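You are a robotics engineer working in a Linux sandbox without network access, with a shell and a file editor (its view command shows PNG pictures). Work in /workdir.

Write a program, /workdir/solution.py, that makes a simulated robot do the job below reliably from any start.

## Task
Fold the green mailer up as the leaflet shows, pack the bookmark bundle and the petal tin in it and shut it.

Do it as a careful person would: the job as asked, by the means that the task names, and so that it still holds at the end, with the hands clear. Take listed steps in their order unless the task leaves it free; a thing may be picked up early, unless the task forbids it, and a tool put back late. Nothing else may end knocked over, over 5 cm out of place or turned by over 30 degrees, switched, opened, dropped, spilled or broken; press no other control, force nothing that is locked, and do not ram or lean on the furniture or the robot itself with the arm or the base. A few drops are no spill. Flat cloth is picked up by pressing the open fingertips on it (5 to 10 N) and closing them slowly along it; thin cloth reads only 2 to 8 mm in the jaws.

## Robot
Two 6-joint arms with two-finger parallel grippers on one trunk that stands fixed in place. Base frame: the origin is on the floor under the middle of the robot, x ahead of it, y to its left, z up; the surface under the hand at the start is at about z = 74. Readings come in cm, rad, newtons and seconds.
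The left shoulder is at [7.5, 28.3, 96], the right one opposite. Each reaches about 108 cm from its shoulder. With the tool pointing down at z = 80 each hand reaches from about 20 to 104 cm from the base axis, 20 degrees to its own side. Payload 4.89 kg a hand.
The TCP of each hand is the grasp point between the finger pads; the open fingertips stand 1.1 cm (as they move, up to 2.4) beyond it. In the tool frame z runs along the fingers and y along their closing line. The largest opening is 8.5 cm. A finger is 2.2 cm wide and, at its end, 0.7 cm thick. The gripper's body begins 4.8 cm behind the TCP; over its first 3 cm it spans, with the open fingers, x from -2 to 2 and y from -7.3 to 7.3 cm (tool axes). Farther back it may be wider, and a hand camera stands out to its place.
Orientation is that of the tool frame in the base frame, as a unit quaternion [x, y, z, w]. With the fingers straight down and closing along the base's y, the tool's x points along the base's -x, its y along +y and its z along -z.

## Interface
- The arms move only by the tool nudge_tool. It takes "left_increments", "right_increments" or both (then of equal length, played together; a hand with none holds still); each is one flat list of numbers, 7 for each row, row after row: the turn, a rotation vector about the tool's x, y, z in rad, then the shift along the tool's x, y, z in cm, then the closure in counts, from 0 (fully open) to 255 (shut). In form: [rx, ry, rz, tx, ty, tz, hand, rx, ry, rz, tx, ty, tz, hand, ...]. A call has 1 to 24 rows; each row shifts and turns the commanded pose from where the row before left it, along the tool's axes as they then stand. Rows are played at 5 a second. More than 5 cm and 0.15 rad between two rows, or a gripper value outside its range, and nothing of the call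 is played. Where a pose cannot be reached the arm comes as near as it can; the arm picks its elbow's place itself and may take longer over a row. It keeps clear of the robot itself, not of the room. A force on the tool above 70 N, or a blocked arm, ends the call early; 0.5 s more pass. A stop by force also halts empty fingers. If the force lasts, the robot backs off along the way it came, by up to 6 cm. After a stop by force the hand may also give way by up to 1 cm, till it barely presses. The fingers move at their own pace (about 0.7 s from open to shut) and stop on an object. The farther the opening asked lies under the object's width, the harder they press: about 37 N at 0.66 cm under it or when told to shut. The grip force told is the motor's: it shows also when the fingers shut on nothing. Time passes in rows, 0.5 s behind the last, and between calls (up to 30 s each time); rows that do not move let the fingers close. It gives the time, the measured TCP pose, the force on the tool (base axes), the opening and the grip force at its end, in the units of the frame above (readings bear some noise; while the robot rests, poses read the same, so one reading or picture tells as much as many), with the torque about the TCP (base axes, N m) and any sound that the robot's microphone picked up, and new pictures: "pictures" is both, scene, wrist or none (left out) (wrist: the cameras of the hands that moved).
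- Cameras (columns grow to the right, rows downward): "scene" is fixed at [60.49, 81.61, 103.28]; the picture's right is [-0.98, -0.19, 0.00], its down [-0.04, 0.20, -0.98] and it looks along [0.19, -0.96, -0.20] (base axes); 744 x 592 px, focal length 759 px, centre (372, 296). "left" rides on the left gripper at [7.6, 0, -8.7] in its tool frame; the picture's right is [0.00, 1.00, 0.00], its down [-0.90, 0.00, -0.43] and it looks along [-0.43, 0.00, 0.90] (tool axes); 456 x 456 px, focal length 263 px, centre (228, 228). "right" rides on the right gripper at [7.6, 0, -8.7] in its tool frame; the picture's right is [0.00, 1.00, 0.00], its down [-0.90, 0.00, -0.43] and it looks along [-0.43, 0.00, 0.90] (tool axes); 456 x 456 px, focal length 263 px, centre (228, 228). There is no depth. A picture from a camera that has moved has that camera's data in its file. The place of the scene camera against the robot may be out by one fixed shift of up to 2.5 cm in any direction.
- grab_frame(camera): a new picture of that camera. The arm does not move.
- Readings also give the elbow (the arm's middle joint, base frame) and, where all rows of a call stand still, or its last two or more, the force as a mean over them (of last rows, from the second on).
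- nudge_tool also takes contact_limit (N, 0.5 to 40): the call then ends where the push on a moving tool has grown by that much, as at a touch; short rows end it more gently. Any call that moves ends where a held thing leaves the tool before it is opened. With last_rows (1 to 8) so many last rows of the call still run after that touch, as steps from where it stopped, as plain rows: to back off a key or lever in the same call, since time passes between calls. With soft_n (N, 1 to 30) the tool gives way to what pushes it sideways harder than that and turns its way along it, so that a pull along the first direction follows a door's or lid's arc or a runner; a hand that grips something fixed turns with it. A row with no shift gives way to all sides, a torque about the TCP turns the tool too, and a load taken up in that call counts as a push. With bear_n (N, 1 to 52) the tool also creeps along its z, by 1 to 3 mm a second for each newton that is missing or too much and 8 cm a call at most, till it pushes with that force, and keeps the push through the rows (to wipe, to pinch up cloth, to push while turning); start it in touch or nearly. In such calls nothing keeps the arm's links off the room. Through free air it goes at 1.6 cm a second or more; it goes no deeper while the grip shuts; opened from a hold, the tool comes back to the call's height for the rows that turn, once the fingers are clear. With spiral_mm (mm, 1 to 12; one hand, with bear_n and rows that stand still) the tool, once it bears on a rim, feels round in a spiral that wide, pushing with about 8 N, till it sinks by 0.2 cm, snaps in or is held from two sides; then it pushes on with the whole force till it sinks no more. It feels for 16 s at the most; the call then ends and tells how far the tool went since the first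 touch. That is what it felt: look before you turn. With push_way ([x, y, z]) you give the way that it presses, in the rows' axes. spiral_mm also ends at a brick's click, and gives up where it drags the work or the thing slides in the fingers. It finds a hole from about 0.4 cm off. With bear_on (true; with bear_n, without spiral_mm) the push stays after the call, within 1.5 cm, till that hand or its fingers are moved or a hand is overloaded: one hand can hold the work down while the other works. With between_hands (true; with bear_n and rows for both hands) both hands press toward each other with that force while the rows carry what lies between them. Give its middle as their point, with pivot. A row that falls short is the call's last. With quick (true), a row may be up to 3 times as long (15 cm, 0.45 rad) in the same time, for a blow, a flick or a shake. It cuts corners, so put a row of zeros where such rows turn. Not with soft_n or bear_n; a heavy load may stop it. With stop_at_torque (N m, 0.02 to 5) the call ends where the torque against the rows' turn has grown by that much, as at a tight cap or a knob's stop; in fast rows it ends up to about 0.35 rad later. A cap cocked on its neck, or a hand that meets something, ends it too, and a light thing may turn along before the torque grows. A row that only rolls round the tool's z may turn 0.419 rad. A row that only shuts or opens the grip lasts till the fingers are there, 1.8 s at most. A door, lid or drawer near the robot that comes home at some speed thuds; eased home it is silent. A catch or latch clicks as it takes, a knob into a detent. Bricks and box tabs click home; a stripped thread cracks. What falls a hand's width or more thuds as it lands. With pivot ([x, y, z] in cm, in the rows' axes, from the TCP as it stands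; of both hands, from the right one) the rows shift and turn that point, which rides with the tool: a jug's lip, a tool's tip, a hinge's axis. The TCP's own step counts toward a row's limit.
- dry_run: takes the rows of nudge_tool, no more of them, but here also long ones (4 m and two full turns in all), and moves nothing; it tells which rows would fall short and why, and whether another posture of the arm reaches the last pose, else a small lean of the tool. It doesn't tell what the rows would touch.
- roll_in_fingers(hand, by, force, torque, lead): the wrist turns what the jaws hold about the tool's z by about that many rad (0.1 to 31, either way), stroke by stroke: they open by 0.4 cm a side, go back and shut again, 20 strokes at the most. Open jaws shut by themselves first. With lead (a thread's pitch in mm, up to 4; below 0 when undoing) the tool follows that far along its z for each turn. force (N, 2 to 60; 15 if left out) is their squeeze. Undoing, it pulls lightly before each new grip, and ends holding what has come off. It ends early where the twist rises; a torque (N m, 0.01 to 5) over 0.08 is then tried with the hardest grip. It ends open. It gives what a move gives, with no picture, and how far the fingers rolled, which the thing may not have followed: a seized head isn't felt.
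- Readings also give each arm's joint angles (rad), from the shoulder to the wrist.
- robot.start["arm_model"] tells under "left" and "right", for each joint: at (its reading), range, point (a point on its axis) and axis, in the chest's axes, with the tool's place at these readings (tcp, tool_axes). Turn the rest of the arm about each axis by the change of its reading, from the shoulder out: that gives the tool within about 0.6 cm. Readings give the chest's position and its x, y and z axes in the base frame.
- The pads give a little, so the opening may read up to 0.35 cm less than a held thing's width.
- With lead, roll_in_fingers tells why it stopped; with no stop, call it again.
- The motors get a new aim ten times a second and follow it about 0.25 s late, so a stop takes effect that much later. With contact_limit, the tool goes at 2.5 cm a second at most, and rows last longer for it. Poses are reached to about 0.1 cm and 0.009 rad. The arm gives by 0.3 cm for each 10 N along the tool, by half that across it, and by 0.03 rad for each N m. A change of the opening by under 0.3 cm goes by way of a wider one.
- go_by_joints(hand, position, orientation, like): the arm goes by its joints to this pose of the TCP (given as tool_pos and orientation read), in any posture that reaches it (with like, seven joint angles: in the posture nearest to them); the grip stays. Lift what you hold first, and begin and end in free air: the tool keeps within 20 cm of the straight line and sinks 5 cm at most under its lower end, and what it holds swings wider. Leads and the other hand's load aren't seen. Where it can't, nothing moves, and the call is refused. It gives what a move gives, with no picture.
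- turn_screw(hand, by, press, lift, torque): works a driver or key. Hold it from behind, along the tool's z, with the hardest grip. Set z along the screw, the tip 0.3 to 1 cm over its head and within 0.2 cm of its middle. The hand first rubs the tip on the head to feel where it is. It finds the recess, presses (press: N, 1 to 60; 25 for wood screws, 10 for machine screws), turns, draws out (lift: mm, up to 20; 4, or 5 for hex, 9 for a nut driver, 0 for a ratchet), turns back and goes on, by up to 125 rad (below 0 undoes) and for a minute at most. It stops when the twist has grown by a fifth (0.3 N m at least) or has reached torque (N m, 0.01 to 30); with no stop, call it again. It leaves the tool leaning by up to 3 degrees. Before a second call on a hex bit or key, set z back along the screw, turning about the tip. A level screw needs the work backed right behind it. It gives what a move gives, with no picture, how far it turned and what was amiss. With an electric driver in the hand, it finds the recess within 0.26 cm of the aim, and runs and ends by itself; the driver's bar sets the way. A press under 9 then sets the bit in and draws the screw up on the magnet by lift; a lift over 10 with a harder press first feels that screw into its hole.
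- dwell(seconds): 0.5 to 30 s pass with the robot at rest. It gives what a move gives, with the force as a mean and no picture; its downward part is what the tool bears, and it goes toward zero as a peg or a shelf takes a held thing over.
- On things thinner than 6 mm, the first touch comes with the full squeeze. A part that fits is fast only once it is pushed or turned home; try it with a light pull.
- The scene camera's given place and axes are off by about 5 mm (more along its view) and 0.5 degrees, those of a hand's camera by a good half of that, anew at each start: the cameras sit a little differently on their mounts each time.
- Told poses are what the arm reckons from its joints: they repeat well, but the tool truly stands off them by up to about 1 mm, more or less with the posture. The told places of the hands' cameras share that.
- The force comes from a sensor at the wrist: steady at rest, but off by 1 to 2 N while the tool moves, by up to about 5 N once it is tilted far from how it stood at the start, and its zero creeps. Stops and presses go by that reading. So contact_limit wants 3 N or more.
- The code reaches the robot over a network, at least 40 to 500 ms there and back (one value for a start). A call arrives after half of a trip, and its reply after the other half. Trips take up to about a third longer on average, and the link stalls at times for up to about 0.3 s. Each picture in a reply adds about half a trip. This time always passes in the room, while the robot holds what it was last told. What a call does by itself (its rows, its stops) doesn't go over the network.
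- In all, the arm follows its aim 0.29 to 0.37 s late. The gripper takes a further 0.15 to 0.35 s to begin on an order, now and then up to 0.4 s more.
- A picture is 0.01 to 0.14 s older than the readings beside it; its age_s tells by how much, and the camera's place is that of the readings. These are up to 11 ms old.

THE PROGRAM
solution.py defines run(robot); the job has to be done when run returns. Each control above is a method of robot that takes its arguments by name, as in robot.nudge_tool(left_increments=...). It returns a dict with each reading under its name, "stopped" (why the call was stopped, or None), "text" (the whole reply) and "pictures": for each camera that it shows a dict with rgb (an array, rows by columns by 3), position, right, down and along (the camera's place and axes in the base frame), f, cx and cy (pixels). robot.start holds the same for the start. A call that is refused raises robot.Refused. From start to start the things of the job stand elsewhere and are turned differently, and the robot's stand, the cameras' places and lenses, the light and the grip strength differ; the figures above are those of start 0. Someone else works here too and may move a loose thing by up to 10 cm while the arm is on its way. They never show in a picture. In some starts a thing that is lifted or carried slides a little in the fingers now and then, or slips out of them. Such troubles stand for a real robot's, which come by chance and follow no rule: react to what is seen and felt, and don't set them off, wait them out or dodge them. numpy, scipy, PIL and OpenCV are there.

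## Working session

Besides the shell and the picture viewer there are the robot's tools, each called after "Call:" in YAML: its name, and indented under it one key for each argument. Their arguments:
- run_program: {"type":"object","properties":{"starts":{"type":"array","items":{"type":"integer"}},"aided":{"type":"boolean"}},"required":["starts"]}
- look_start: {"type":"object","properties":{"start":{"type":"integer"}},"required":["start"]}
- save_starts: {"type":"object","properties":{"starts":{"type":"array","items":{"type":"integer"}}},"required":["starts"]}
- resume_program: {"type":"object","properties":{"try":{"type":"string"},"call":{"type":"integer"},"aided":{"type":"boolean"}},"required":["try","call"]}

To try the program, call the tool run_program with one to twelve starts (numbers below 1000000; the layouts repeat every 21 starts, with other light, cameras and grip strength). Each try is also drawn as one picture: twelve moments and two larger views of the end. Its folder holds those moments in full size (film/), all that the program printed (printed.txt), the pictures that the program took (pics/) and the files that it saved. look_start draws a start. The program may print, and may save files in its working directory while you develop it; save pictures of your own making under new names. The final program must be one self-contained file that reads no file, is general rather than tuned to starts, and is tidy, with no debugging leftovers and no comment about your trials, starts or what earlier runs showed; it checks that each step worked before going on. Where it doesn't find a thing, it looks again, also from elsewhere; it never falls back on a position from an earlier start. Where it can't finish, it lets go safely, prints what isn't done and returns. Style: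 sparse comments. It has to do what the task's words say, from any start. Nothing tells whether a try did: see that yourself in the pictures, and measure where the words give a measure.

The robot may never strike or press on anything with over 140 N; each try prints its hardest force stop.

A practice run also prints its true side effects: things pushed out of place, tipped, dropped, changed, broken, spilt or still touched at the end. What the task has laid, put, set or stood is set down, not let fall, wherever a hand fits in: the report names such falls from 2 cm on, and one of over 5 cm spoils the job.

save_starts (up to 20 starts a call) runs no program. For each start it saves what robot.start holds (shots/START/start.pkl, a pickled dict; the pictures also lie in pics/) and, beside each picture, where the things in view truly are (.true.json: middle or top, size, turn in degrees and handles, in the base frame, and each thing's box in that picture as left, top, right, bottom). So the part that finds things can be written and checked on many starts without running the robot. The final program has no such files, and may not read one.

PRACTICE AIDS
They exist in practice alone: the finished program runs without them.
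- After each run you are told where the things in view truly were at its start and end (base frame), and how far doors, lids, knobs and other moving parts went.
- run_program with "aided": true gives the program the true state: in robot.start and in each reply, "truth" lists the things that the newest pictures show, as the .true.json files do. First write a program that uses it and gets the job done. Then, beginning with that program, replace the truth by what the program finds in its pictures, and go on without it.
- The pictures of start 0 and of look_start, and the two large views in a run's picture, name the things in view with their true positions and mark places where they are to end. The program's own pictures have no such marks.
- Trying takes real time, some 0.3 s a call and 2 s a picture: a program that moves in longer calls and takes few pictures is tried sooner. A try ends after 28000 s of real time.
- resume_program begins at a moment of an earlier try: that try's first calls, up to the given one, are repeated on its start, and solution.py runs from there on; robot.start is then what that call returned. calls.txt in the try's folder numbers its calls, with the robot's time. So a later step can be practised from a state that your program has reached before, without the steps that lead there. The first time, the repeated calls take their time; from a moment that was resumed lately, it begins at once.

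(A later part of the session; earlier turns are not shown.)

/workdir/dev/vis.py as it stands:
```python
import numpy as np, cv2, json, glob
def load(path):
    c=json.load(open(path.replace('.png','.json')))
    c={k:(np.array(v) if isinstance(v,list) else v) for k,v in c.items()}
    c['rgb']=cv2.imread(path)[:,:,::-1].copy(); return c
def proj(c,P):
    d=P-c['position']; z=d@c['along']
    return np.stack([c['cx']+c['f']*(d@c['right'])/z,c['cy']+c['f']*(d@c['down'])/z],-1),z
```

```bash
cd /workdir; cat dev/p/job.py; cat dev/p/dev.py; cat dev/mk; cat dev/last
```

```text
SURVEY = [((73, 27), 32, 54), ((88, 18), 30, 48), ((58, 48), 20, 48), ((75, 50), 30, 48)]
OVERHANG_DEPTH, TURNING_DEPTH, WORK_DEPTH = 5.5, 15.0, 9.5


class Job:
    def __init__(self, robot):
        self.arms = Arms(robot)
        self.mounts = {side: np.zeros(6) for side in NAME}
        self.level = TABLE
        self.box = self.edge = self.extent = None
        self.bundle = Thing("bookmark bundle", 13.0, 4.5, 1.7, 3.9)
        self.tin = Thing("petal tin", 5.2, 5.2, 1.9, 0.0)

    def steps(self):
        return [
            ("find the mailer and the things to pack", self.survey),
            ("make room for folding", self.make_room),
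            ("bring the mailer to the table's edge", self.bring_blank),
            ("raise the front wall", self.raise_front),
            ("raise the back wall", self.raise_back),
            ("turn the ears in", self.turn_ears),
            ("roll the side walls over the ears", self.roll_sides),
            ("pack the bookmark bundle", lambda: self.pack(self.bundle, 2 * HALF)),
            ("pack the petal tin", lambda: self.pack(self.tin, 2 * HALF + self.bundle.height)),
            ("fold the lid's wings", self.fold_wings),
            ("shut the lid", self.shut_lid),
        ]

    # Moving and looking

    def work(self, paths, **options):
        self.arms.move({side: [self.box.pose(pose, side) for pose in path] for side, path in paths.items()}, **options)

    def do(self, side, *path, **options):
        self.work({side: path}, **options)

    def press(self, side, pose, newtons):
        self.do(side, pose.raised(5), pose.raised(1))
        self.do(side, pose.raised(-newtons / 20), speed=2.5)

    def travel(self, goals):
        """Takes hands to poses high above the table, rising first."""
        paths = {}
        for side, goal in goals.items():
            aim = self.arms.aim[side]
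            paths[side] = [aim.raised(max(0, self.level + 18 - aim.p[2])), goal]
        self.arms.move(paths, speed=24, swing=0.145)

    def rest(self, *sides):
        self.travel({side: Pose(vec(48, -42 * side, self.level + 24), attitude(180)) for side in sides})

    def views(self, poses):
        self.travel(poses)
        return [View(self.arms.robot.grab_frame(camera=NAME[side])["pictures"][NAME[side]], self.mounts[side])
                for side in poses]

    def views_of_box(self, sides, distance=42):
        target = self.box.point(vec(0, 3, 3))
        return self.views({side: viewpoint(target, 180 + 55 * side, 30, distance) for side in sides})

    def look(self, expected=None, sides=NAME, distance=42):
        expected = expected or {}
        self.box = measure(self.box.folded(expected), self.views_of_box(sides, distance), expected)

    def survey_views(self):
        views = []
        for (x, y), lean, distance in SURVEY:
            views += self.views({side: viewpoint(vec(x, -y * side, self.level), 180, lean, distance) for side in NAME})
            yield views

    def work_place(self, depth, turned=0.0):
        """A place that far inside the table's edge, between the arms, with the front wall toward the robot."""
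        lateral = self.edge.local(vec(70, 0, 0))[0]
        return Place(*self.edge.point(vec(lateral, depth, 0))[:2], self.edge.yaw + turned, self.level)

    # Making ready

    def survey(self):
        for views in self.survey_views():
            self.box = find_blank(views, self.level)
            self.edge, self.extent = self.box and find_table_edge(views, self.box) or (None, None)
            for thing in (self.bundle, self.tin):
                thing.place = thing.place or find_thing(thing, views[-2:], self.level)
            if self.edge and self.bundle.place and self.tin.place:
                return
        raise Trouble("not everything is in sight")

    def route(self):
        """The blank's way to the table's edge. A long turn is made close to the edge, clear of what stands behind."""
        goal = self.work_place(OVERHANG_DEPTH)
        stops, swing = [self.box, goal], wrap(goal.yaw - self.box.yaw)
        if abs(swing) > 50:
            hub, yaws = self.work_place(TURNING_DEPTH).o, (self.box.yaw, goal.yaw - 40 * np.sign(swing))
            stops[1:1] = [Place(*(hub - turn(UP, yaw) @ HUB)[:2], yaw, self.level) for yaw in yaws]
        return [self.box] + [place for a, b in zip(stops, stops[1:]) for place in a.toward(b, HUB)[1:]]

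    def room_at(self, points):
        """How far points lie from all that the mailer and the hands will sweep over."""
        work = self.work_place(WORK_DEPTH).local(points)
        room = [off_blank(place.local(points)) for place in self.route()]
        room.append(np.linalg.norm(work[..., :2], axis=-1) - 28)
        room.append(np.hypot(np.maximum(np.abs(work[..., 0]) - 34, 0), work[..., 1]) - 3)
        return np.min(room, axis=0)

    def make_room(self):
        for thing in (self.bundle, self.tin):
            side = self.nearer_hand(thing.place.o)
            spots = self.edge.point(grid(np.arange(self.extent[0] + 8, self.extent[1] - 7), np.arange(8, 30), 0))
            other = self.tin if thing is self.bundle else self.bundle
            usable = (self.room_at(spots) > thing.length / 2 + 3) & (np.linalg.norm(spots - other.place.o, axis=-1) > 16)
            usable &= np.linalg.norm(spots - shoulder(side) + 26.6 * UP, axis=-1) < 86
            if self.room_at(thing.place.point(thing.rim)).min() > 2:
                continue
            if not usable.any():
                raise Trouble(f"no room for the {thing.name}")
            spot = min(spots[usable], key=lambda spot: np.linalg.norm(spot - thing.place.o))
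            self.shift(thing, Place(*spot[:2], thing.place.yaw, self.level))

    def followed(self, route, fingers):
        """The part of the route that these fingers can follow. Leaning ones would climb the card pushing outward."""
        farthest = dict.fromkeys(NAME, np.inf)
        for i, place in enumerate(route):
            tips = {side: in_notch(side, place, *finger) for side, finger in fingers.items()}
            if abs(wrap(azimuth(tips[LEFT].p - tips[RIGHT].p) - 90)) > 80:
                return route[:i]
            for side, tip in tips.items():
                spare = spare_reach(side, tip)
                if spare < 1 or self.edge.local(tip.p)[1] < -5 or fingers[side][-1] and -spare > farthest[side] + 1:
                    return route[:i]
                farthest[side] = min(farthest[side], -spare)
        return route

    def slide_blank(self):
        def paths(places, height=0.0, **options):
            return {side: [in_notch(side, place, *finger, **options).raised(height) for place in places]
                    for side, finger in fingers.items()}

        route = self.route()
        choices = [{RIGHT: (*right, leaning == RIGHT), LEFT: (*left, leaning == LEFT)}
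                   for leaning in (None, RIGHT, LEFT) for right, left in cages(np.sign(wrap(route[-1].yaw - route[0].yaw)) or 1)]
        fingers = max(choices, key=lambda fingers: len(self.followed(route, fingers)))
        route = self.followed(route, fingers)
        if len(route) < 2:
            raise Trouble("the mailer is out of reach")
        self.travel({side: path[0] for side, path in paths(route[:1], 8, clear=1.2).items()})
        self.arms.move(paths(route[:1], clear=1.2), speed=8)
        self.arms.move(paths(route), speed=10)
        self.arms.move(paths(route[-1:], 4, clear=1.2), speed=10)
        self.box = self.box.moved_to(route[-1])

    def at_the_edge(self):
        goal = self.work_place(OVERHANG_DEPTH)
        lateral, depth, _ = goal.local(self.box.o)
        return abs(lateral) < 4 and abs(depth) < 1.8 and abs(wrap(self.box.yaw - goal.yaw)) < 10

    def look_at_blank(self):
        blank = find_blank(self.views_of_box(NAME, 50), self.level)
        self.box = blank or next(filter(None, (find_blank(views, self.level) for views in self.survey_views())), None)
        if not self.box:
            raise Trouble("the mailer is out of sight")

    def bring_blank(self):
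        for _ in range(8):
            self.look_at_blank()
            if self.at_the_edge():
                return self.calibrate()
            self.slide_blank()
        raise Trouble("it doesn't follow the fingers")

    def calibrate(self):
        """Finds how the cameras sit on the hands, from views all round the flat blank."""
        views = []
        for side in NAME:
            self.rest(-side)
            for bearing, lean in ((-90 * side, 6), (180, 12), (90 * side, 6)):
                views += self.views({side: viewpoint(self.box.point(HUB), bearing, lean, 37)})
        self.box = fit(self.box, views, dict(x=2, y=2, yaw=5), list(self.mounts.values()))
        self.rest(LEFT)

    # Folding

    def raise_front(self):
        hold, start = base_press(), front_push(-28)
        self.work({LEFT: [hold.raised(8)], RIGHT: [start.moved(vec(0, -5, 12))]})
        self.press(LEFT, hold, 20)
        self.do(RIGHT, start.moved(-5 * Y), start, speed=10)
        self.do(RIGHT, *sweep(front_push, -28, 140), *[front_push(140)] * 2)
        self.do(RIGHT, *sweep(front_push, 140, 60, 12), front_push(60).moved(vec(4, -4, 8)))
        self.do(LEFT, hold.raised(6), speed=10)
        self.look({"front": 71})

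    def tow(self, goal):
        angle = self.box.folds["front"] - 3
        self.rest(RIGHT)
        self.travel({LEFT: self.box.pose(tow_grip(angle, 5).backed(9).raised(6), LEFT)})
        self.do(LEFT, tow_grip(angle, 5).backed(9), tow_grip(angle, 5), tow_grip(angle, 0), speed=10)
        self.arms.move({LEFT: [place.pose(tow_grip(angle, 0), LEFT) for place in self.box.toward(goal)]}, speed=10)
        self.box = self.box.moved_to(goal)
        self.do(LEFT, tow_grip(angle, 3.5), tow_grip(angle, 3.5).backed(9), speed=10)
        self.look({"front": angle})

    def raise_back(self):
        self.tow(self.work_place(WORK_DEPTH - 0.5, -120))
        start, leans = back_push(-6), [pose.raised(-1.1) for pose in sweep(rolling_press, 15, 48, 5)]
        self.rest(RIGHT)
        self.work({LEFT: [rolling_press(15).raised(12)], RIGHT: [start.moved(vec(0, 5, 14))]})
        self.press(LEFT, rolling_press(15), 22)
        self.work({RIGHT: [start.moved(4 * Y), start], LEFT: leans}, speed=12)
        self.do(RIGHT, *sweep(back_push, 0, 138, 5.5))
        self.do(RIGHT, *sweep(back_push, 138, 100), back_push(100).moved(8 * Y), back_push(100).moved(vec(0, 14, 12)))
        self.do(LEFT, *leans[::-1], rolling_press(10).raised(-1.1))
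        self.do(LEFT, rolling_press(10).raised(12), speed=10)
        self.look({"back": 62})
        self.tow(self.work_place(WORK_DEPTH))

    def grab_front(self, side, angle):
        self.do(side, front_grip(angle, 5).backed(9))
        self.do(side, front_grip(angle, 5), front_grip(angle, 0), speed=10)

    def drop_front(self, side, angle):
        self.do(side, front_grip(angle, 0), front_grip(angle, 3.5), front_grip(angle, 3.5).backed(9), speed=10)

    def turn_ears_of(self, side):
        self.rest(side, -side)
        self.grab_front(-side, self.box.folds["front"])
        self.do(-side, front_grip(82, 0).raised(-0.6), speed=5)
        for push, back in ((back_ear_push, 12), (front_ear_push, 8)):
            self.do(side, push(-35).backed(back), push(-35))
            self.do(side, *sweep(push, -35, 165, 9.6))
            self.do(side, *sweep(push, 165, 68, 14), push(68).backed(back))
        self.drop_front(-side, 75)
        self.look({("back ear", side): 85, ("front ear", side): 85, "front": 72, "back": 62})

    def turn_ears(self):
        for side in (LEFT, RIGHT):
            self.turn_ears_of(side)

    def square_walls(self):
        """Leaves the left hand holding the left ears together, with both walls upright."""
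        self.rest(RIGHT, LEFT)
        self.grab_front(LEFT, self.box.folds["front"])
        self.work({RIGHT: [brace(50, 19).backed(9).raised(8), brace(50, 19).backed(9)],
                   LEFT: [front_grip(92, 0).raised(-0.5)]})
        self.do(RIGHT, *sweep(lambda angle: brace(angle, 19), 50, 87, 6), speed=10)
        free = self.arms.force(RIGHT)[2]
        for depth in (0.3, 0.6, 0.85, 1.1, 1.35):
            self.do(RIGHT, *[brace(87, 12).raised(-depth)] * 2, swing=0.05, speed=3)
            if self.arms.force(RIGHT)[2] > free + 9:
                break
        self.do(LEFT, front_grip(92, 0), front_grip(92, 3), front_grip(92, 3).backed(9), speed=10)
        self.do(LEFT, ear_grip(2.6).backed(9))
        self.do(LEFT, ear_grip(2.6).raised(0.8), ear_grip(2.6).raised(-0.6), speed=8)
        self.do(LEFT, *[ear_grip(0).raised(-0.6)] * 3)
        self.do(RIGHT, brace(82, 20), brace(82, 20).backed(9), brace(82, 20).backed(9).raised(8), speed=10)
        self.grab_front(RIGHT, 92)
        self.do(RIGHT, *[front_grip(86, 0)] * 3, swing=0.04)
        self.drop_front(RIGHT, 86)
        self.look({"front": 86, "back": 87, ("back ear", LEFT): 90, ("front ear", LEFT): 90}, [RIGHT], 32)

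    def roll_side(self, side, hold, pivot):
        under = Pose(vec(20.3, -0.5, 0.65), attitude(-90, 45, 0))
        tilted = hold.turned(turn(Y, np.degrees(3.8 / (21.5 + pivot))), pivot * X)
        self.do(side, under.moved(vec(4, -4, 20)))
        self.work({side: [under.moved(vec(4, 0, 10)), under.moved(4 * X)], -side: [tilted]})
        self.do(side, under, speed=10)
        self.do(-side, hold.raised(-0.5), speed=5, swing=0.04)
        self.do(side, *sweep(flap_push, 15, 92, 6))
        self.do(side, *sweep(roll_push, 5, 180, 6.5))
        for lift in (0, 0.3, 0.6):
            self.do(side, *[roll_push(180).opened(0).raised(lift)] * 3)
            if self.arms.gap(side) < 1.1:
                break

    def latch(self, side):
        clamp = roll_push(180)
        self.do(side, *[clamp.opened(2)] * 2, clamp.opened(2).backed(7), speed=10)
        self.press(side, wall_press(), 15)
        self.do(side, wall_press().raised(4), speed=10)

    def roll_sides(self):
        self.square_walls()
        self.roll_side(RIGHT, ear_grip(0), 21.5)
        self.do(LEFT, ear_grip(0), ear_grip(2), ear_grip(2), ear_grip(2).backed(9), speed=10)
        self.roll_side(LEFT, roll_push(180).opened(0), 9.47)
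        self.latch(LEFT)
        self.latch(RIGHT)
        self.look({(name, side): 90 for name in ("outer", "top", "inner", "front ear", "back ear") for side in NAME}
                  | {"front": 90, "back": 90})

    # Packing

    @staticmethod
    def nearer_hand(point):
        return min(NAME, key=lambda side: np.linalg.norm(point - shoulder(side)))

    def spot(self, thing, side):
        """Finds the thing from close by, and searches the table for it where it has gone."""
        for _ in range(3):
            top = thing.place.point(thing.height * UP)
            home = azimuth(shoulder(side) - top)
            poses = [viewpoint(top, home, lean, 24, FULL) for lean in (5, 15, 25, 35, 45)]
            pose = next((pose for pose in poses if spare_reach(side, pose) > 0), poses[-1])
            place = find_thing(thing, self.views({side: pose}), thing.place.o[2])
            if place:
                thing.place = place
                return
            found = (find_thing(thing, views[-2:], self.level) for views in self.survey_views())
            thing.place = next(filter(None, found), thing.place)
        raise Trouble(f"the {thing.name} is out of sight")

    @staticmethod
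    def grip_of(thing, side):
        place = thing.place
        home = azimuth(shoulder(side) - place.o)
        camera = home if thing.round else min(place.yaw, place.yaw + 180, key=lambda yaw: abs(wrap(yaw - home)))
        for lean in range(0, 31, 6):
            grip = touching(place.point(0.6 * UP), -UP, attitude(camera, lean, home), thing.width)
            if spare_reach(side, grip.raised(8)) > 0:
                return grip
        raise Trouble(f"the {thing.name} is out of reach")

    def pick(self, thing, side):
        for _ in range(4):
            self.spot(thing, side)
            grip = self.grip_of(thing, side)
            self.arms.move({side: [grip.opened(FULL).raised(5)]})
            if not self.arms.play({side: [grip.opened(FULL)]}, contact_limit=6):
                self.arms.play({side: [grip.opened(0)]})
                if abs(self.arms.gap(side) - thing.width) < 0.6:
                    return
            self.arms.move({side: [self.arms.aim[side].opened(FULL), self.arms.aim[side].opened(FULL).raised(5)]})
        raise Trouble(f"the {thing.name} can't be gripped")

    def put(self, thing, side, pose, *approach):
        """Carries the held thing by way of approach and sets it down. Gives whether it got there."""
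        lost = self.arms.play({side: [*approach, pose.raised(1)]}, speed=14)
        if not lost:
            self.arms.play({side: [pose.raised(-1)]}, speed=2.5, contact_limit=4)
        free = self.arms.measured(side, thing.width + 0.8)
        self.arms.move({side: [free, free, free.raised(9)]}, speed=10)
        return not lost

    def shift(self, thing, goal):
        side = self.nearer_hand(thing.place.o)
        self.rest(-side)
        for _ in range(4):
            self.pick(thing, side)
            grip = self.arms.aim[side]
            end = grip.moved(goal.o - thing.place.o)
            if self.put(thing, side, end, grip.raised(1.2)):
                thing.place = Place(*goal.o[:2], thing.place.yaw, self.level)
                return
        raise Trouble(f"the {thing.name} keeps slipping")

    def pack(self, thing, height):
        side = self.nearer_hand(thing.place.o)
        self.rest(-side)
        self.pick(thing, side)
        grip = self.arms.aim[side]
        R = attitude(-90) if thing.round else attitude(0, 5, -90)
        end = self.box.pose(touching(vec(0, -0.1, height + 0.6), -UP, R, thing.width).opened(0), side)
        above = end.raised(8.5 - height)
        beside = above.moved(self.box.M @ vec(20 * side, -3, 0))
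        self.put(thing, side, end, grip.raised(1.2), beside.raised(-5), beside, above.moved(self.box.M @ (-1.5 * Y)), above)
        self.arms.move({side: [self.arms.aim[side].moved(self.box.M @ vec(4 * side, -8, 6))]})
        self.look()

    # Shutting

    def grab_wall(self, side):
        self.do(side, wall_grip(2.8).backed(8))
        self.do(side, wall_grip(2.8), wall_grip(0), wall_grip(0).raised(-0.4), speed=10)

    def drop_wall(self, side):
        self.do(side, wall_grip(0), wall_grip(2.8), wall_grip(2.8), wall_grip(2.8).backed(8), speed=10)

    def fold_wing(self, side):
        start = wing_push(-25)
        self.do(side, start.moved(vec(5, -8, 4)), start.moved(vec(5, 0, 2)), start)
        self.do(side, *sweep(wing_push, -25, 175, 7))
        self.do(side, *sweep(wing_push, 175, 75, 12), wing_push(75).moved(vec(3, -8, 2)))

    def fold_wings(self):
        self.rest(RIGHT, LEFT)
        self.grab_wall(LEFT)
        self.fold_wing(RIGHT)
        self.grab_wall(RIGHT)
        self.drop_wall(LEFT)
        self.fold_wing(LEFT)
        start = tuck_grip(0, 3.5)
        self.do(LEFT, start.moved(vec(8, -9, 3)), start.moved(vec(5, -4, 6)), start.moved(vec(3, 0, 6)))
        self.do(LEFT, start, start.opened(0), start.opened(0), speed=10)
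        self.do(LEFT, *sweep(lambda angle: tuck_grip(angle, 0), 0, 82, 5.2))
        end = tuck_grip(50, 3)
        self.do(LEFT, *sweep(lambda angle: tuck_grip(angle, 0), 82, 50, 7), end, end, end.backed(7), end.backed(7).raised(8))
        self.drop_wall(RIGHT)
        self.look({("wing", RIGHT): 88, ("wing", LEFT): 90, "tuck": 41, "lid": -3})

    def shut_lid(self):
        self.rest(RIGHT)
        self.press(RIGHT, wall_press(), 18)
        self.do(LEFT, tuck_push(30).raised(6), tuck_push(30))
        self.do(LEFT, *sweep(tuck_push, 30, 105), speed=8)
        self.do(LEFT, *sweep(lid_push, -3, 90, 2.7), speed=8)
        self.do(LEFT, lid_push(90).raised(8), speed=10)
        self.do(RIGHT, wall_press().raised(8), speed=10)
        self.look({"lid": 91, "tuck": 87})


def run(robot):
    job = Job(robot)
    steps = job.steps()
    for i, (_, step) in enumerate(steps):
        try:
            step()
        except (Trouble, robot.Refused) as trouble:
            print(f"Gave up: {trouble}. Not done: {'; '.join(what for what, _ in steps[i:])}.")
            return


import builtins, json, sys, time, traceback
np.set_printoptions(precision=2, suppress=True, linewidth=220)
_log = open('log.txt', 'w')
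def print(*a): builtins.print(*a, file=_log, flush=True)
def truth(r): return {t['name'].replace('green mailer ', '').replace('green ', ''): t for t in r.get('truth', [])}
TN = {'front': 'front wall', 'back': 'back wall', 'lid': 'lid', 'tuck': 'tuck'}
for _s in NAME:
    for _a, _b in (('front ear', 'front ear'), ('back ear', 'back ear'), ('wing', 'lid wing'), ('outer', 'outer wall'), ('top', 'wall top'), ('inner', 'inner wall')): TN[_a, _s] = NAME[_s] + ' ' + _b
def ab(n): return n[0].upper() if isinstance(n, str) else ('R' if n[1] > 0 else 'L') + ''.join(w[0] for w in n[0].split())
def true_folds(T):
    out = {}
    for k, n in TN.items():
        t = T.get(n) or (next((v for m, v in T.items() if 'tuck' in m), None) if k == 'tuck' else None)
        if t and 'now' in t: out[k] = t['now']
    return out
def angles(T):
    m = T.get('mailer'); s = ''
    if m: s = 'M %.1f %.1f %.1f %d t%s | ' % (m['centre'][0], m['centre'][1], m['centre'][2] - 74.1, m['yaw'], m['tilt'])
    return s + ' '.join('%s=%.0f' % (ab(k), a) for k, a in true_folds(T).items() if abs(a) >= 2.5)
class Spy:
    def __init__(s, robot, n=0): s.r = robot; s.n = n; s.start = robot.start; s.Refused = robot.Refused; s.T = truth(robot.start); s.shots = []
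    def __getattr__(s, k):
        f = getattr(s.r, k)
        def g(**kw):
            s.n += 1; r = f(**kw)
            odd = [l for l in r['text'].split('\n') if l and not l.startswith(('left_', 'right_', 'chest', 'time_s', 'left joints', 'right joints')) and 'commanded pose now lies' not in l and not l.startswith('stops so far')]
            if odd and k not in ('grab_frame', 'dry_run'): print('  #%d NOTE' % s.n, ' / '.join(odd).replace('; the commanded pose is now the measured one', '')[:200])
            if k == 'grab_frame': s.T.update(truth(r)); s.shots.append((s.n, kw['camera']))
            else: s.T = {}
            return r
        return g
def enc(v):
    if isinstance(v, np.ndarray): return {'@': 'arr', 'v': v.tolist()}
    if isinstance(v, np.generic): return v.item()
    if isinstance(v, dict): return {'@': 'dict', 'v': [[enc(a), enc(b)] for a, b in v.items()]}
    if isinstance(v, tuple): return {'@': 'tuple', 'v': [enc(a) for a in v]}
    if isinstance(v, list): return [enc(a) for a in v]
    if isinstance(v, (Place, Pose, Thing)): return {'@': type(v).__name__, 'v': enc(v.__dict__)}
    return v
def dec(v):
    if isinstance(v, list): return [dec(a) for a in v]
    if not isinstance(v, dict): return v
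    k, v = v['@'], v['v']
    if k == 'arr': return np.array(v)
    if k == 'dict': return {dec(a): dec(b) for a, b in v}
    if k == 'tuple': return tuple(dec(v))
    o = object.__new__(globals()[k]); o.__dict__.update(dec(v)); return o
OPT = dict(trace=(), snap=(), fix=False, until=99)
class DevJob(Job):
    def say(s, *a): print('#%d %.0fs' % (s.arms.robot.n, s.arms.now['time_s']), *a)
    def where(s):
        f = sys._getframe(2)
        while f.f_code.co_name in ('work', 'do', 'press', 'grab_front', 'drop_front', 'look', 'grab_wall', 'drop_wall'): f = f.f_back
        return f.f_code.co_name, f.f_lineno - f.f_code.co_firstlineno
    def snap(s):
        r = s.arms.robot; return angles(truth(r.grab_frame(camera='scene')))
    def work(s, paths, **o):
        name, line = s.where()
        try: Job.work(s, paths, **o)
        finally:
            if name in OPT['trace'] or name in OPT['snap']:
                a = s.arms; t = ' '.join('%s%s F%s%s' % (NAME[h][0], '*' * (h in paths), np.round(s.box.M.T @ a.force(h)).astype(int), ' g%.2f' % a.gap(h) if a.gap(h) > .01 else '') for h in NAME)
                s.say(name, line, t, s.snap() if name in OPT['snap'] else '')
    def compare(s, tag):
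        T = s.arms.robot.T; m = T.get('mailer'); b = s.box
        if not m: return s.say(tag, 'est %.1f %.1f %.0f' % (*b.o[:2], b.yaw), ' '.join('%s=%.0f' % (ab(k), a) for k, a in b.folds.items() if abs(a) > 4))
        e = b.M.T @ (b.o - m['centre']); F = true_folds(T); dy = wrap(b.yaw - m['yaw'])
        s.say(tag, angles(T), '| err %.2f %.2f %.1f' % (e[0], e[1], dy), ' '.join('%s%+.0f' % (ab(k), b.folds[k] - a) for k, a in F.items() if abs(b.folds[k] - a) > 2.5))
        if OPT['fix']:
            if np.hypot(*e[:2]) > .25 or abs(dy) > 1.6: s.box = b.moved_to(Place(*m['centre'][:2], m['yaw'], 74)); s.say('FIXED')
            s.box = s.box.folded(F)
    def look(s, *a, **k):
        name, line = s.where(); n = len(s.arms.robot.shots); before = s.box
        try: return Job.look(s, *a, **k)
        finally:
            json.dump(enc(dict(before=before, args=list(a), after=s.box, shots=s.arms.robot.shots[n:], mounts=s.mounts, truth=s.arms.robot.T, name=name)), open('look_%03d.json' % s.arms.robot.n, 'w'))
            s.compare('look ' + name)
    def look_at_blank(s): Job.look_at_blank(s); f, OPT['fix'] = OPT['fix'], False; s.compare('blank'); OPT['fix'] = f
    def slide_blank(s):
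        Job.slide_blank(s); b = s.box; s.say('cage', *[(b.local(a.p)[:2].round(), int(a.R[2, 2] > -.9)) for a in s.arms.aim.values()], 'to', b.o[:2], round(b.yaw))
    def calibrate(s):
        if OPT.get('nocal'): return
        T = s.arms.robot.T; Job.calibrate(s); s.arms.robot.T = T; s.compare('calibrated')
    def spot(s, thing, *a):
        r = Job.spot(s, thing, *a); t = s.arms.robot.T.get(thing.name); p = thing.place
        s.say('spot', thing.name, p.o, '%.0f' % p.yaw, t and ('err', p.o[:2] - t['centre'][:2], t['yaw']))
        return r
def run(robot):
    ck = globals().get('CK'); job = DevJob(Spy(robot, ck['n'] if ck else 0)); first = 0
    if ck:
        d = dec(ck['state']); job.arms.aim = d.pop('aim'); job.__dict__.update(d); first = ck['step']
    steps = job.steps()
    try:
        for i in range(first, min(len(steps), OPT['until'])):
            steps[i][1](); job.say('DONE', i, steps[i][0][:24], 'cpu %.0f' % time.process_time())
            json.dump(dict(n=job.arms.robot.n, step=i + 1, state=enc({**{k: v for k, v in job.__dict__.items() if k != 'arms'}, 'aim': job.arms.aim})), open('ck_%d.json' % (i + 1), 'w'))
    except Exception as e:
        job.say('TROUBLE', repr(e), ' < '.join('%s:%d' % (f.name, f.lineno) for f in traceback.extract_tb(e.__traceback__)[::-1]))
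#!/bin/bash
# mk "OPT updates" [run ck]   (mk final = no dev part)
cd /workdir; : > solution.py
for p in core model find moves job; do cat dev/p/$p.py >> solution.py; done
if [ "$1" != final ]; then
cat dev/p/dev.py >> solution.py; echo "OPT.update($1)" >> solution.py
if [ -n "$2" ]; then f=$(ls runs/$2*/ck_$3.json); echo "CK = json.loads('''$(cat $f)''')" >> solution.py; python3 -c "import json;print('resume','$(basename $(dirname $f))',json.load(open('$f'))['n'])"; fi
[ -n "$EXTRA" ] && cat $EXTRA >> solution.py
fi
python3 -m py_compile solution.py
#!/bin/bash
d=$(ls -d /workdir/runs/${2}*/ | tail -1); f=$(find $d -name log.txt | head -1); cat $f | sed -E 's/  +/ /g; s/\[ /[/g; s/ \]/]/g; s/-0\. /0 /g; s/\. / /g; s/\.\]/]/g' | cut -c1-${1:-250}
```

```bash
cd /workdir; cat dev/lab.py; echo ------; cat dev/mock.py; echo -----; cat tmp/t3.py; ls runs; ls runs/037_start34 | head -50
```

```text
import sys,glob,json,time,re; sys.path.insert(0,'/workdir/dev')
from vis import load
from sheet import sheet
import os
for part in ['core','model']+[p for p in ('find','push') if os.path.exists(f'/workdir/dev/p/{p}.py')]: exec(compile(open(f'/workdir/dev/p/{part}.py').read(),part,'exec'))
np.set_printoptions(precision=2,suppress=True,linewidth=200)
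def true(start):
    t=json.load(open(f'/workdir/shots/{start%21}/pics/000_scene.true.json')); t=t if isinstance(t,list) else t.get('things',t)
    return {x['name']:x for x in t}
def views_of(files,mounts):
    out=[]
    for f in files:
        v=View(load(f),mounts[f.split('_')[-1][:-4]]); v.file=f; out.append(v)
    return out
def newmounts(): return {k:np.zeros(6) for k in('left','right','scene')}
def draw(m,v,k=2,w=.2):
    im=cv2.resize(v.rgb.astype(np.uint8)[:,:,::-1],None,fx=k,fy=k,interpolation=cv2.INTER_CUBIC); o=Outline(m,v); e=o.edges(w)
    for p,d in zip(o.at,e): cv2.circle(im,tuple(((p+.5)*k*16-8).astype(int)),20,(0,0,255) if np.isnan(d) else (255,255,0),-1,cv2.LINE_AA,4)
    return im
_src=open('/workdir/dev/p/dev.py').read(); exec(_src[_src.index('def truth'):_src.index('class Spy')]); exec(_src[_src.index('def enc'):_src.index('OPT =')])
def looks(d):
    calls=[int(l.split()[0]) for l in open(d+'/calls.txt') if 'grab_frame' in l]; pics=[f for f in sorted(glob.glob(d+'/pics/*.png')) if '/000_' not in f]
    of=dict(zip(calls[::-1],pics[::-1])); out=[]
    for f in sorted(glob.glob(d+'/look_*.json')):
        L=dec(json.load(open(f))); M={NAME[k]:v for k,v in L['mounts'].items()}
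        L['files']=[of[n] for n,c in L['shots'] if c!='scene']; L['views']=views_of(L['files'],M); L['n']=f[-8:-5]; out.append(L)
    return out
def errs(b,T):
    m=T.get('mailer'); F=true_folds(T)
    s='no truth'
    if m: e=b.M.T@(b.o-m['centre']); s='%.2f %.2f %.1f'%(e[0],e[1],wrap(b.yaw-m['yaw']))
    return s+' '+' '.join('%s%+.0f'%(ab(k),b.folds[k]-a) for k,a in F.items() if abs(b.folds[k]-a)>2.5)
------
"""offline robot: follows the rows by IK, tells reach, wrist and clearance"""
import numpy as np, pickle, sys, importlib.util
from scipy.spatial.transform import Rotation as Rot
S=pickle.load(open('/workdir/shots/4/start.pkl','rb'))
def fk(h,q):
    m=S['arm_model'][h]; R=np.eye(3); t=np.zeros(3); J=[]
    for i in range(7):
        if i==2: continue
        ax=np.array(m['axis'][i]); ax=ax/np.linalg.norm(ax); pt=np.array(m['point'][i])
        J.append((R@ax,R@pt+t)); Ri=Rot.from_rotvec(ax*(q[len(J)-1]-m['at'][i])).as_matrix()
        t=t+R@(pt-Ri@pt); R=R@Ri
    p=R@np.array(m['tcp'])+t
    Jm=np.array([np.r_[np.cross(a,p-o),a*20] for a,o in J]).T
    return p+[0,0,96],R@np.array(m['tool_axes']).T,Jm,[o+[0,0,96] for a,o in J]
def ik(h,q,p,R):
    rg=np.array([r for i,r in enumerate(S['arm_model'][h]['range']) if i!=2])
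    for _ in range(25):
        pp,RR,J,_=fk(h,q); e=np.r_[p-pp,20*Rot.from_matrix(R@RR.T).as_rotvec()]
        if np.linalg.norm(e)<.01: break
        d=np.linalg.solve(J.T@J+.5*np.eye(6),J.T@e); q=np.clip(q+d/max(1,np.abs(d).max()/.3),rg[:,0],rg[:,1])
    return q,np.linalg.norm(e)
def wrist_low(h,q):
    p,R,J,O=fk(h,q); return min(O[3][2],(p-24.2*R[:,2])[2])-74
def boxpts(x,y,s,d=.7):
    g=[np.linspace(a,b,max(2,int((b-a)/d)+2)) for a,b in (x,y,s)]
    P=np.stack(np.meshgrid(*g,indexing='ij'),-1); m=np.ones(P.shape[:3],bool); m[1:-1,1:-1,1:-1]=False
    return P[m]
def handpts(gap):
    """points (x,y,s behind the shut tip); second result: which are the fingertips"""
    s0=5.69-np.sqrt(5.715**2-(gap/2-.55)**2); g=gap/2; out=[]
    for sg in (-1,1):
        out+=[boxpts((-1.1,1.1),(g,g+.65),(s0,s0+3.7),.4)*[1,sg,1],boxpts((-1.1,1.1),(g+.65,g+1.25),(s0+.65,s0+3.7),.4)*[1,sg,1]]
        k=6.1+1.2*min(1,gap/6)
        for t in np.linspace(0,1,8):
            y=g+2.6+t*(k-g-2.6); s=s0+4.6+t*4.1
            out.append(boxpts((-1.35-.35*t,1.35+.35*t),(y-1.5,y),(s-.4,s+.4))*[1,sg,1])
        out.append(boxpts((-1.7,1.7),(1,k),(s0+8.7,11.5),1)*[1,sg,1])
    a=np.linspace(0,6.28,24)
    for s in np.arange(9,31,1.): out.append(np.c_[np.cos(a),np.sin(a),0*a]*(3.75 if s>=12 else 2)+[0,0,s])
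    out+=[boxpts((6.2,9.3),(-1.6,1.6),(10.8,14.2),1),boxpts((-5.8,-3.3),(-2,2),(10.3,14.3),1)]
    P=np.vstack(out); return P,P[:,2]<s0+2
def world(tcp,R,gap):
    P,tip=handpts(gap); return tcp+(P*[1,1,-1]+[0,0,2.4])@R.T,tip
from scipy.spatial import cKDTree
import os
DBG=[int(v) for v in os.environ.get("DBG","").split()]
class Mock:
    class Refused(Exception): pass
    def __init__(s,box):
        s.box=box; s.q={h:np.array([v for i,v in enumerate(S['arm_model'][h]['at']) if i!=2]) for h in('left','right')}
        s.P={h:fk(h,s.q[h])[:2] for h in s.q}; s.g={h:8.53 for h in s.q}; s.n=0; s.t=0; s.start=s.reply(); s.start['arm_model']=S['arm_model']; s.job=None; s.hold=0; s.trav={}
    def reply(s):
        r={'stopped':None,'text':'','time_s':s.t,'pictures':{},'truth':[dict(name='green mailer',centre=[s.box[0],s.box[1],74.1],yaw=s.box[2],tilt=0)]}
        for h in s.q: r.update({h+'_tool_pos':s.P[h][0],h+'_orientation':Rot.from_matrix(s.P[h][1]).as_quat(),h+'_wrist_force':np.zeros(3),h+'_finger_gap':s.g[h]})
        return r
    def grab_frame(s,**k): s.n+=1; return s.reply()
    def dwell(s,**k): s.n+=1; return s.reply()
    def nudge_tool(s,**k):
        s.n+=1; rows={h:np.reshape(k[h+'_increments'],(-1,7)) for h in s.q if h+'_increments' in k}; n=len(next(iter(rows.values()))); s.t+=n/5+.7
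        hh=lo=s5=wz=cd=99; err=q6=0
        f=sys._getframe(1); names=[]
        while f:
            if f.f_code.co_filename.endswith('solution.py'): names.append((f.f_code.co_name,f.f_lineno-f.f_code.co_firstlineno))
            f=f.f_back
        trav=any(a=='travel' for a,b in names); watch=[h for h in rows if trav or s.trav.get(h)]
        for h in rows: s.trav[h]=trav
        for i in range(n):
            for h in rows:
                r=rows[h][i]; assert np.linalg.norm(r[:3])<=.15 and np.linalg.norm(r[3:6])<=5,r
                p,R=s.P[h]; s.P[h]=(p+R@r[3:6],R@Rot.from_rotvec(r[:3]).as_matrix()); s.g[h]=max(8.53*(1-r[6]/255),s.hold)
                s.q[h],e=ik(h,s.q[h],*s.P[h]); err=max(err,e); s5=min(s5,abs(np.sin(s.q[h][4]))); q6=max(q6,abs(s.q[h][5])); wz=min(wz,wrist_low(h,s.q[h]))
            if s.n in DBG: print(s.n,i,[(h,np.degrees(s.q[h]).round(),s.P[h][0].round(1)) for h in rows])
            W={h:world(*s.P[h],s.g[h]) for h in s.q}
            hh=min(hh,cKDTree(W['left'][0][::3]).query(W['right'][0][::3],distance_upper_bound=8)[0].min())
            for h in rows: lo=min(lo,W[h][0][~W[h][1],2].min()-74)
            if s.job and s.job.box:
                for h in watch:
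                    for name,(R,t) in s.job.box.frames().items():
                        L=(W[h][0]-t)@R; cd=min(cd,np.hypot(np.maximum(s.m.PANELS[name].outside(L),0),L[:,2]-.15).min())
        bad=[t for t,c in (('IK %.1f'%err,err>.1),('hands %.1f'%hh,hh<3),('low %.1f'%lo,lo<.8),('card %.1f'%cd,cd<2),('wrist %.1f'%wz,wz<10),('sing %.2f'%s5,s5<.3),('q6 %.0f'%np.degrees(q6),q6>2.95)) if c]
        if bad and not getattr(s,'quiet',0): print('  call',s.n,'<'.join('%s:%d'%x for x in names if x[0] not in('g','play','move','work','do','run','<lambda>')),'+'.join(h[0] for h in rows),*bad)
        return s.reply()
EDGE={2:65,10:64.5,12:64.5,16:65}
def go(layout,until=99,first=0):
    import json
    sp=importlib.util.spec_from_file_location('sol','/workdir/solution.py'); m=importlib.util.module_from_spec(sp); sp.loader.exec_module(m)
    T={x['name']:x for x in json.load(open(f'/workdir/shots/{layout}/pics/000_scene.true.json'))['things']}
    for k in('left','right'): T.update({x['name']:x for x in json.load(open(f'/workdir/shots/{layout}/pics/000_{k}.true.json'))['things']})
    r=Mock([0,0,0]); r.m=m
    class J(m.Job):
        def views(s,poses): s.travel(poses); r.t+=.5*len(poses); return []
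        def survey(s):
            next(s.survey_views()); t=T['green mailer']; s.box=m.Mailer(*t['centre'][:2],t['yaw'],74)
            s.edge=m.Place(EDGE.get(layout,59.5),0,-90,74) if layout!=7 else m.Place(42.9,-42.1,-134.5,74); s.extent=(-52,52) if layout!=7 else(-69,35)
            for th in(s.bundle,s.tin): th.place=m.Place(*T[th.name]['centre'][:2],T[th.name]['yaw'],74)
        def look(s,expected=None,*a,**k):
            s.box=s.box.folded(expected or {}); f=m.measure; m.measure=lambda b,*a,**k:b
            m.Job.look(s,expected,*a,**k)
        def look_at_blank(s): s.views_of_box(m.NAME,50); print('   blank',s.box.o[:2].round(),round(s.box.yaw))
        def spot(s,thing,side):
            m.find_thing=lambda *a:thing.place; m.Job.spot(s,thing,side)
        def pick(s,thing,side): r.hold=thing.width; m.Job.pick(s,thing,side)
        def put(s,*a): v=m.Job.put(s,*a); r.hold=0; return v
        def shift(s,thing,goal): print('   shift',thing.name,thing.place.o[:2],goal.o[:2].round()); m.Job.shift(s,thing,goal)
    m.fit=lambda b,*a,**k:b
    j=J(r); r.job=j
    try:
        for i,(w,f) in enumerate(j.steps()[:until]):
            r.quiet=i<first; f()
    except m.Trouble as t: print('TROUBLE',w,t)
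    print('layout',layout,'calls',r.n,'time %.0f'%r.t)
if __name__=='__main__':
    import os; os.chdir('/workdir/tmp')
    for l in sys.argv[3:]: go(int(l),int(sys.argv[2]),int(sys.argv[1]))
-----
exec(open('/workdir/dev/lab.py').read())
LL=looks('runs/037_start34'); ims=[]
for L in LL:
    ex=(L['args'] or [None])[0] or {}
    ex={k:{'top':81,'inner':98}.get(k[0],a) for k,a in ex.items()}
    t=time.time(); b=L['fit']=measure(L['before'].folded(ex),L['views'],ex)
    print(L['n'],L['name'],errs(b,L['truth']),'%d/%d'%agreement(b,L['views']),' '.join('%s=%.0f'%(ab(k),b.folds[k]) for k in('front','back','lid','tuck')),'%.1fs'%(time.time()-t))
for i in (6,7,10,11):
    L=LL[i]; ims+=[draw(L['fit'],v)[:, 130:-130] for v in L['views']]
sheet(ims[:6],3,520)
003_start0
004_start4
005_start4
006_start4
007_start4
008_start4
009_start4
010_start4
011_start4
012_start4
013_start4
014_start4
015_start4
016_start4
017_start4
018_start4
019_start4
020_start4
021_start4
022_start4
023_start4
024_start4
025_start4
026_start4
027_start4
028_start4
029_start4
030_start4
031_start4
032_start4
033_start4
034_start4
035_start4
036_start21
036_start23
036_start24
036_start28
036_start29
036_start31
036_start37
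036_start38
037_start22
037_start34
038_start22
039_start22
039_start24
039_start34
039_start37
040_start24
calls.txt
ck_1.json
ck_10.json
ck_11.json
ck_2.json
ck_3.json
ck_4.json
ck_5.json
ck_6.json
ck_7.json
ck_8.json
ck_9.json
film
film.png
log.txt
look_055.json
look_064.json
look_077.json
look_086.json
look_100.json
look_114.json
look_134.json
look_163.json
look_177.json
look_190.json
look_212.json
look_224.json
pics
printed.txt
solution.py
```

```bash
cd /workdir; dev/last 250 037_start34; cat runs/037_start34/printed.txt | tail -20; cat dev/sheet.py dev/vis.py | head -40
```

```text
#3 2s DONE 0 find the mailer and the cpu 3
#6 10s spot bookmark bundle [73.46 19.26 74] 1 ('err', array([0.16, 0.36]), 1.0)
#12 23s DONE 1 make room for folding cpu 4
#15 26s blank M 76.0 -11.6 0.0 -50 t0 | | err -0.24 0.45 -0.1 
#22 40s blank M 66.9 -4.7 0.1 -74 t0 | | err -0.16 0.28 0.8 
#29 52s blank M 66.1 -0.6 0.1 -84 t0 | | err 0.05 -0.17 -0.2 
#44 82s calibrated M 66.1 -0.6 0.1 -84 t0 | | err -0.02 0.02 -0.2 
#44 82s DONE 2 bring the mailer to the cpu 7
#55 105s look raise_front M 66.2 -0.6 0.1 -84 t0 | F=73 | err -0.07 -0.07 0.2 
#55 105s DONE 3 raise the front wall cpu 7
#64 129s look tow M 68.0 0.1 0.1 150 t0 | F=70 | err 0.15 -0.11 -0.1 
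#77 162s look raise_back M 68.1 0.1 0.0 150 t0 | F=57 B=65 | err 0.19 -0.11 -0.1 F+11
#86 186s look tow M 68.4 0.2 0.0 -90 t0 | F=57 | err -0.09 -0.01 -0.5 
#86 186s DONE 4 raise the back wall cpu 9
#100 229s look turn_ears_of M 68.6 0.2 0.0 -90 t0 | F=73 Lfe=86 Lbe=85 | err -0.06 -0.03 -0.3 
#114 272s look turn_ears_of M 68.6 0.2 0.0 -91 t0 | F=74 Rfe=84 Rbe=84 Lfe=86 Lbe=85 | err -0.17 -0.05 0.1 F+3
#114 272s DONE 5 turn the ears in cpu 10
#116 279s square_walls 3 r F[0 -1 0] l* F[0 2 1] g5.05 
#117 282s square_walls 3 r F[0 0 0] l* F[-2 4 1] g0.33 
#119 289s square_walls 4 r* F[-2 -1 -2] g8.53 l* F[0 1 12] g0.28 
#120 292s square_walls 6 r* F[0 2 -3] g8.53 l F[2 -1 11] g0.33 
#121 294s square_walls 9 r* F[-1 3 4] g8.53 l F[-2 1 12] g0.28 
#122 295s square_walls 9 r* F[-1 2 11] g8.55 l F[-3 2 10] g0.28 
#123 297s square_walls 12 r F[-3 1 10] g8.53 l* F[0 1 0] g3.00 
#124 301s square_walls 13 r F[-3 1 11] g8.53 l* F[-1 1 -1] g2.60 
#125 303s square_walls 14 r F[-3 3 10] g8.53 l* F[-2 -2 14] g2.65 
#126 306s square_walls 15 r F[-4 3 9] g8.53 l* F[0 -1 15] g0.35 
#127 308s square_walls 16 r* F[-1 0 -2] g8.53 l F[1 0 15] g0.35 
#129 316s square_walls 17 r* F[0 0 0] g4.92 l F[1 0 15] g0.33 
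#130 320s square_walls 17 r* F[0 1 0] g0.33 l F[1 0 13] g0.33 
#131 321s square_walls 18 r* F[-1 2 0] g0.33 l F[2 3 14] g0.33 
#132 324s square_walls 19 r* F[0 1 0] g3.48 l F[0 0 15] g0.33 
#134 326s look square_walls M 68.7 0.1 0.1 -91 t0 | F=87 B=87 Rfe=84 Lfe=88 Lbe=88 | err -0.06 -0.06 0.0 Lbe+4
#135 329s roll_side 3 r* F[-1 0 -1] l F[0 0 14] g0.33 
#136 331s roll_side 4 r* F[-1 1 -1] l* F[-1 2 -1] g0.33 
#137 332s roll_side 5 r* F[-1 0 -1] l F[-1 2 -2] g0.33 
#138 334s roll_side 6 r F[0 1 -2] l* F[-2 0 12] g0.33 
#139 337s roll_side 7 r* F[1 0 -1] l F[-1 -2 13] g0.28 
#141 345s roll_side 8 r* F[-7 0 7] g2.20 l F[2 3 11] g0.33 
#142 347s roll_side 10 r* F[-7 0 8] g2.15 l F[1 3 10] g0.33 
#143 348s roll_side 10 r* F[5 -1 4] g0.95 l F[0 3 11] g0.33 
#145 353s roll_side 3 r F[2 0 6] g0.95 l* F[-2 3 1] 
#146 355s roll_side 4 r* F[1 -1 12] g0.93 l* F[-1 3 1] 
#147 356s roll_side 5 r F[0 0 11] g0.93 l* F[-2 4 1] 
#148 358s roll_side 6 r* F[2 -4 21] g0.93 l F[-2 3 0] 
#149 362s roll_side 7 r F[2 -2 19] g0.93 l* F[-3 4 1] 
 #150 NOTE heard: click, click
#151 370s roll_side 8 r F[0 -1 19] g0.95 l* F[5 -2 7] g1.68 
#152 371s roll_side 10 r F[1 -1 18] g0.95 l* F[-2 -1 7] g0.93 
#153 374s latch 2 r F[1 -2 19] g0.95 l* F[0 0 -1] g2.05 
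#154 378s latch 3 r F[1 -1 19] g0.95 l* F[0 0 0] 
 #155 NOTE heard: click, click
#155 379s latch 3 r F[0 0 18] g0.95 l* F[-1 -3 18] 
#156 381s latch 4 r F[1 -1 19] g0.95 l* F[0 1 0] 
#157 383s latch 2 r* F[1 1 1] g1.95 l F[-1 1 0] 
#158 387s latch 3 r* F[-1 0 0] l F[-1 0 0] 
#159 388s latch 3 r* F[0 -2 10] l F[0 1 0] 
#160 390s latch 4 r* F[0 1 0] l F[0 1 0] 
#163 392s look roll_sides M 69.2 0.2 0.0 -91 t0 | Rfe=90 Ro=90 Rt=80 Ri=99 Lfe=90 Lo=90 Lt=81 Li=98 | err 0.07 0.35 0.6 Ro+4 Rt+10 Ri-9 Lt+9 Li-8
#163 392s FIXED
#163 392s DONE 6 roll the side walls over cpu 11
#166 398s spot bookmark bundle [80.68 35.93 74] 1 ('err', array([-0.02, 0.13]), 1.0)
#177 420s look pack M 68.8 0.2 0.0 -91 t0 | Rfe=90 Ro=90 Rt=80 Ri=99 Lfe=90 Lo=90 Lt=81 Li=98 | err 0.01 0.85 0.1 Ro+3
#177 420s FIXED
#177 420s DONE 7 pack the bookmark bundle cpu 12
#180 427s spot petal tin [72.25 -46 74] 0 ('err', array([-0.15, 0]), -90.0)
#190 447s look pack M 68.8 0.2 0.0 -91 t0 | Rfe=90 Ro=90 Rt=80 Ri=99 Lfe=90 Lo=90 Lt=81 Li=98 | err 0.02 0.90 0.0 Ro+3
#190 447s FIXED
#190 447s DONE 8 pack the petal tin cpu 12
#212 514s look fold_wings M 69.1 0.1 0.0 -91 t0 | T=40 Rfe=90 Rw=86 Ro=90 Rt=80 Ri=99 Lfe=90 Lw=88 Lo=90 Lt=81 Li=98 | err 0.04 0.10 -0.2 Ro+3
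#212 514s DONE 9 fold the lid's wings cpu 13
#224 543s look shut_lid M 69.3 0.1 0.0 -92 t0 | L=90 Rfe=90 Rbe=90 Rw=89 Ro=90 Rt=80 Ri=99 Lfe=90 Lw=89 Lo=90 Lt=81 Li=98 | err 0.08 -0.01 0.1 Ro+4
#224 543s DONE 10 shut the lid cpu 13
import cv2,numpy as np,sys
def sheet(ims,cols,size,out='/workdir/tmp/a.png'):
    ims=[cv2.resize(m,(size,int(size*m.shape[0]/m.shape[1])),interpolation=cv2.INTER_AREA) for m in ims]
    h=max(m.shape[0] for m in ims); ims=[np.pad(m,((0,h-m.shape[0]),(0,0),(0,0))) for m in ims]
    ims+=[0*ims[0]]*(-len(ims)%cols)
    cv2.imwrite(out,np.vstack([np.hstack(ims[i:i+cols]) for i in range(0,len(ims),cols)]))
if __name__=='__main__':
    ims=[]
    for f in sys.argv[3:]:
        m=cv2.imread(f); cv2.putText(m,f.split('/')[-3][4:]+' '+f.split('/')[-1][:-4],(5,m.shape[0]-8),0,.7,(0,255,255),2); ims.append(m)
    sheet(ims,int(sys.argv[1]),int(sys.argv[2]))
import numpy as np, cv2, json, glob
def load(path):
    c=json.load(open(path.replace('.png','.json')))
    c={k:(np.array(v) if isinstance(v,list) else v) for k,v in c.items()}
    c['rgb']=cv2.imread(path)[:,:,::-1].copy(); return c
def proj(c,P):
    d=P-c['position']; z=d@c['along']
    return np.stack([c['cx']+c['f']*(d@c['right'])/z,c['cy']+c['f']*(d@c['down'])/z],-1),z
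```

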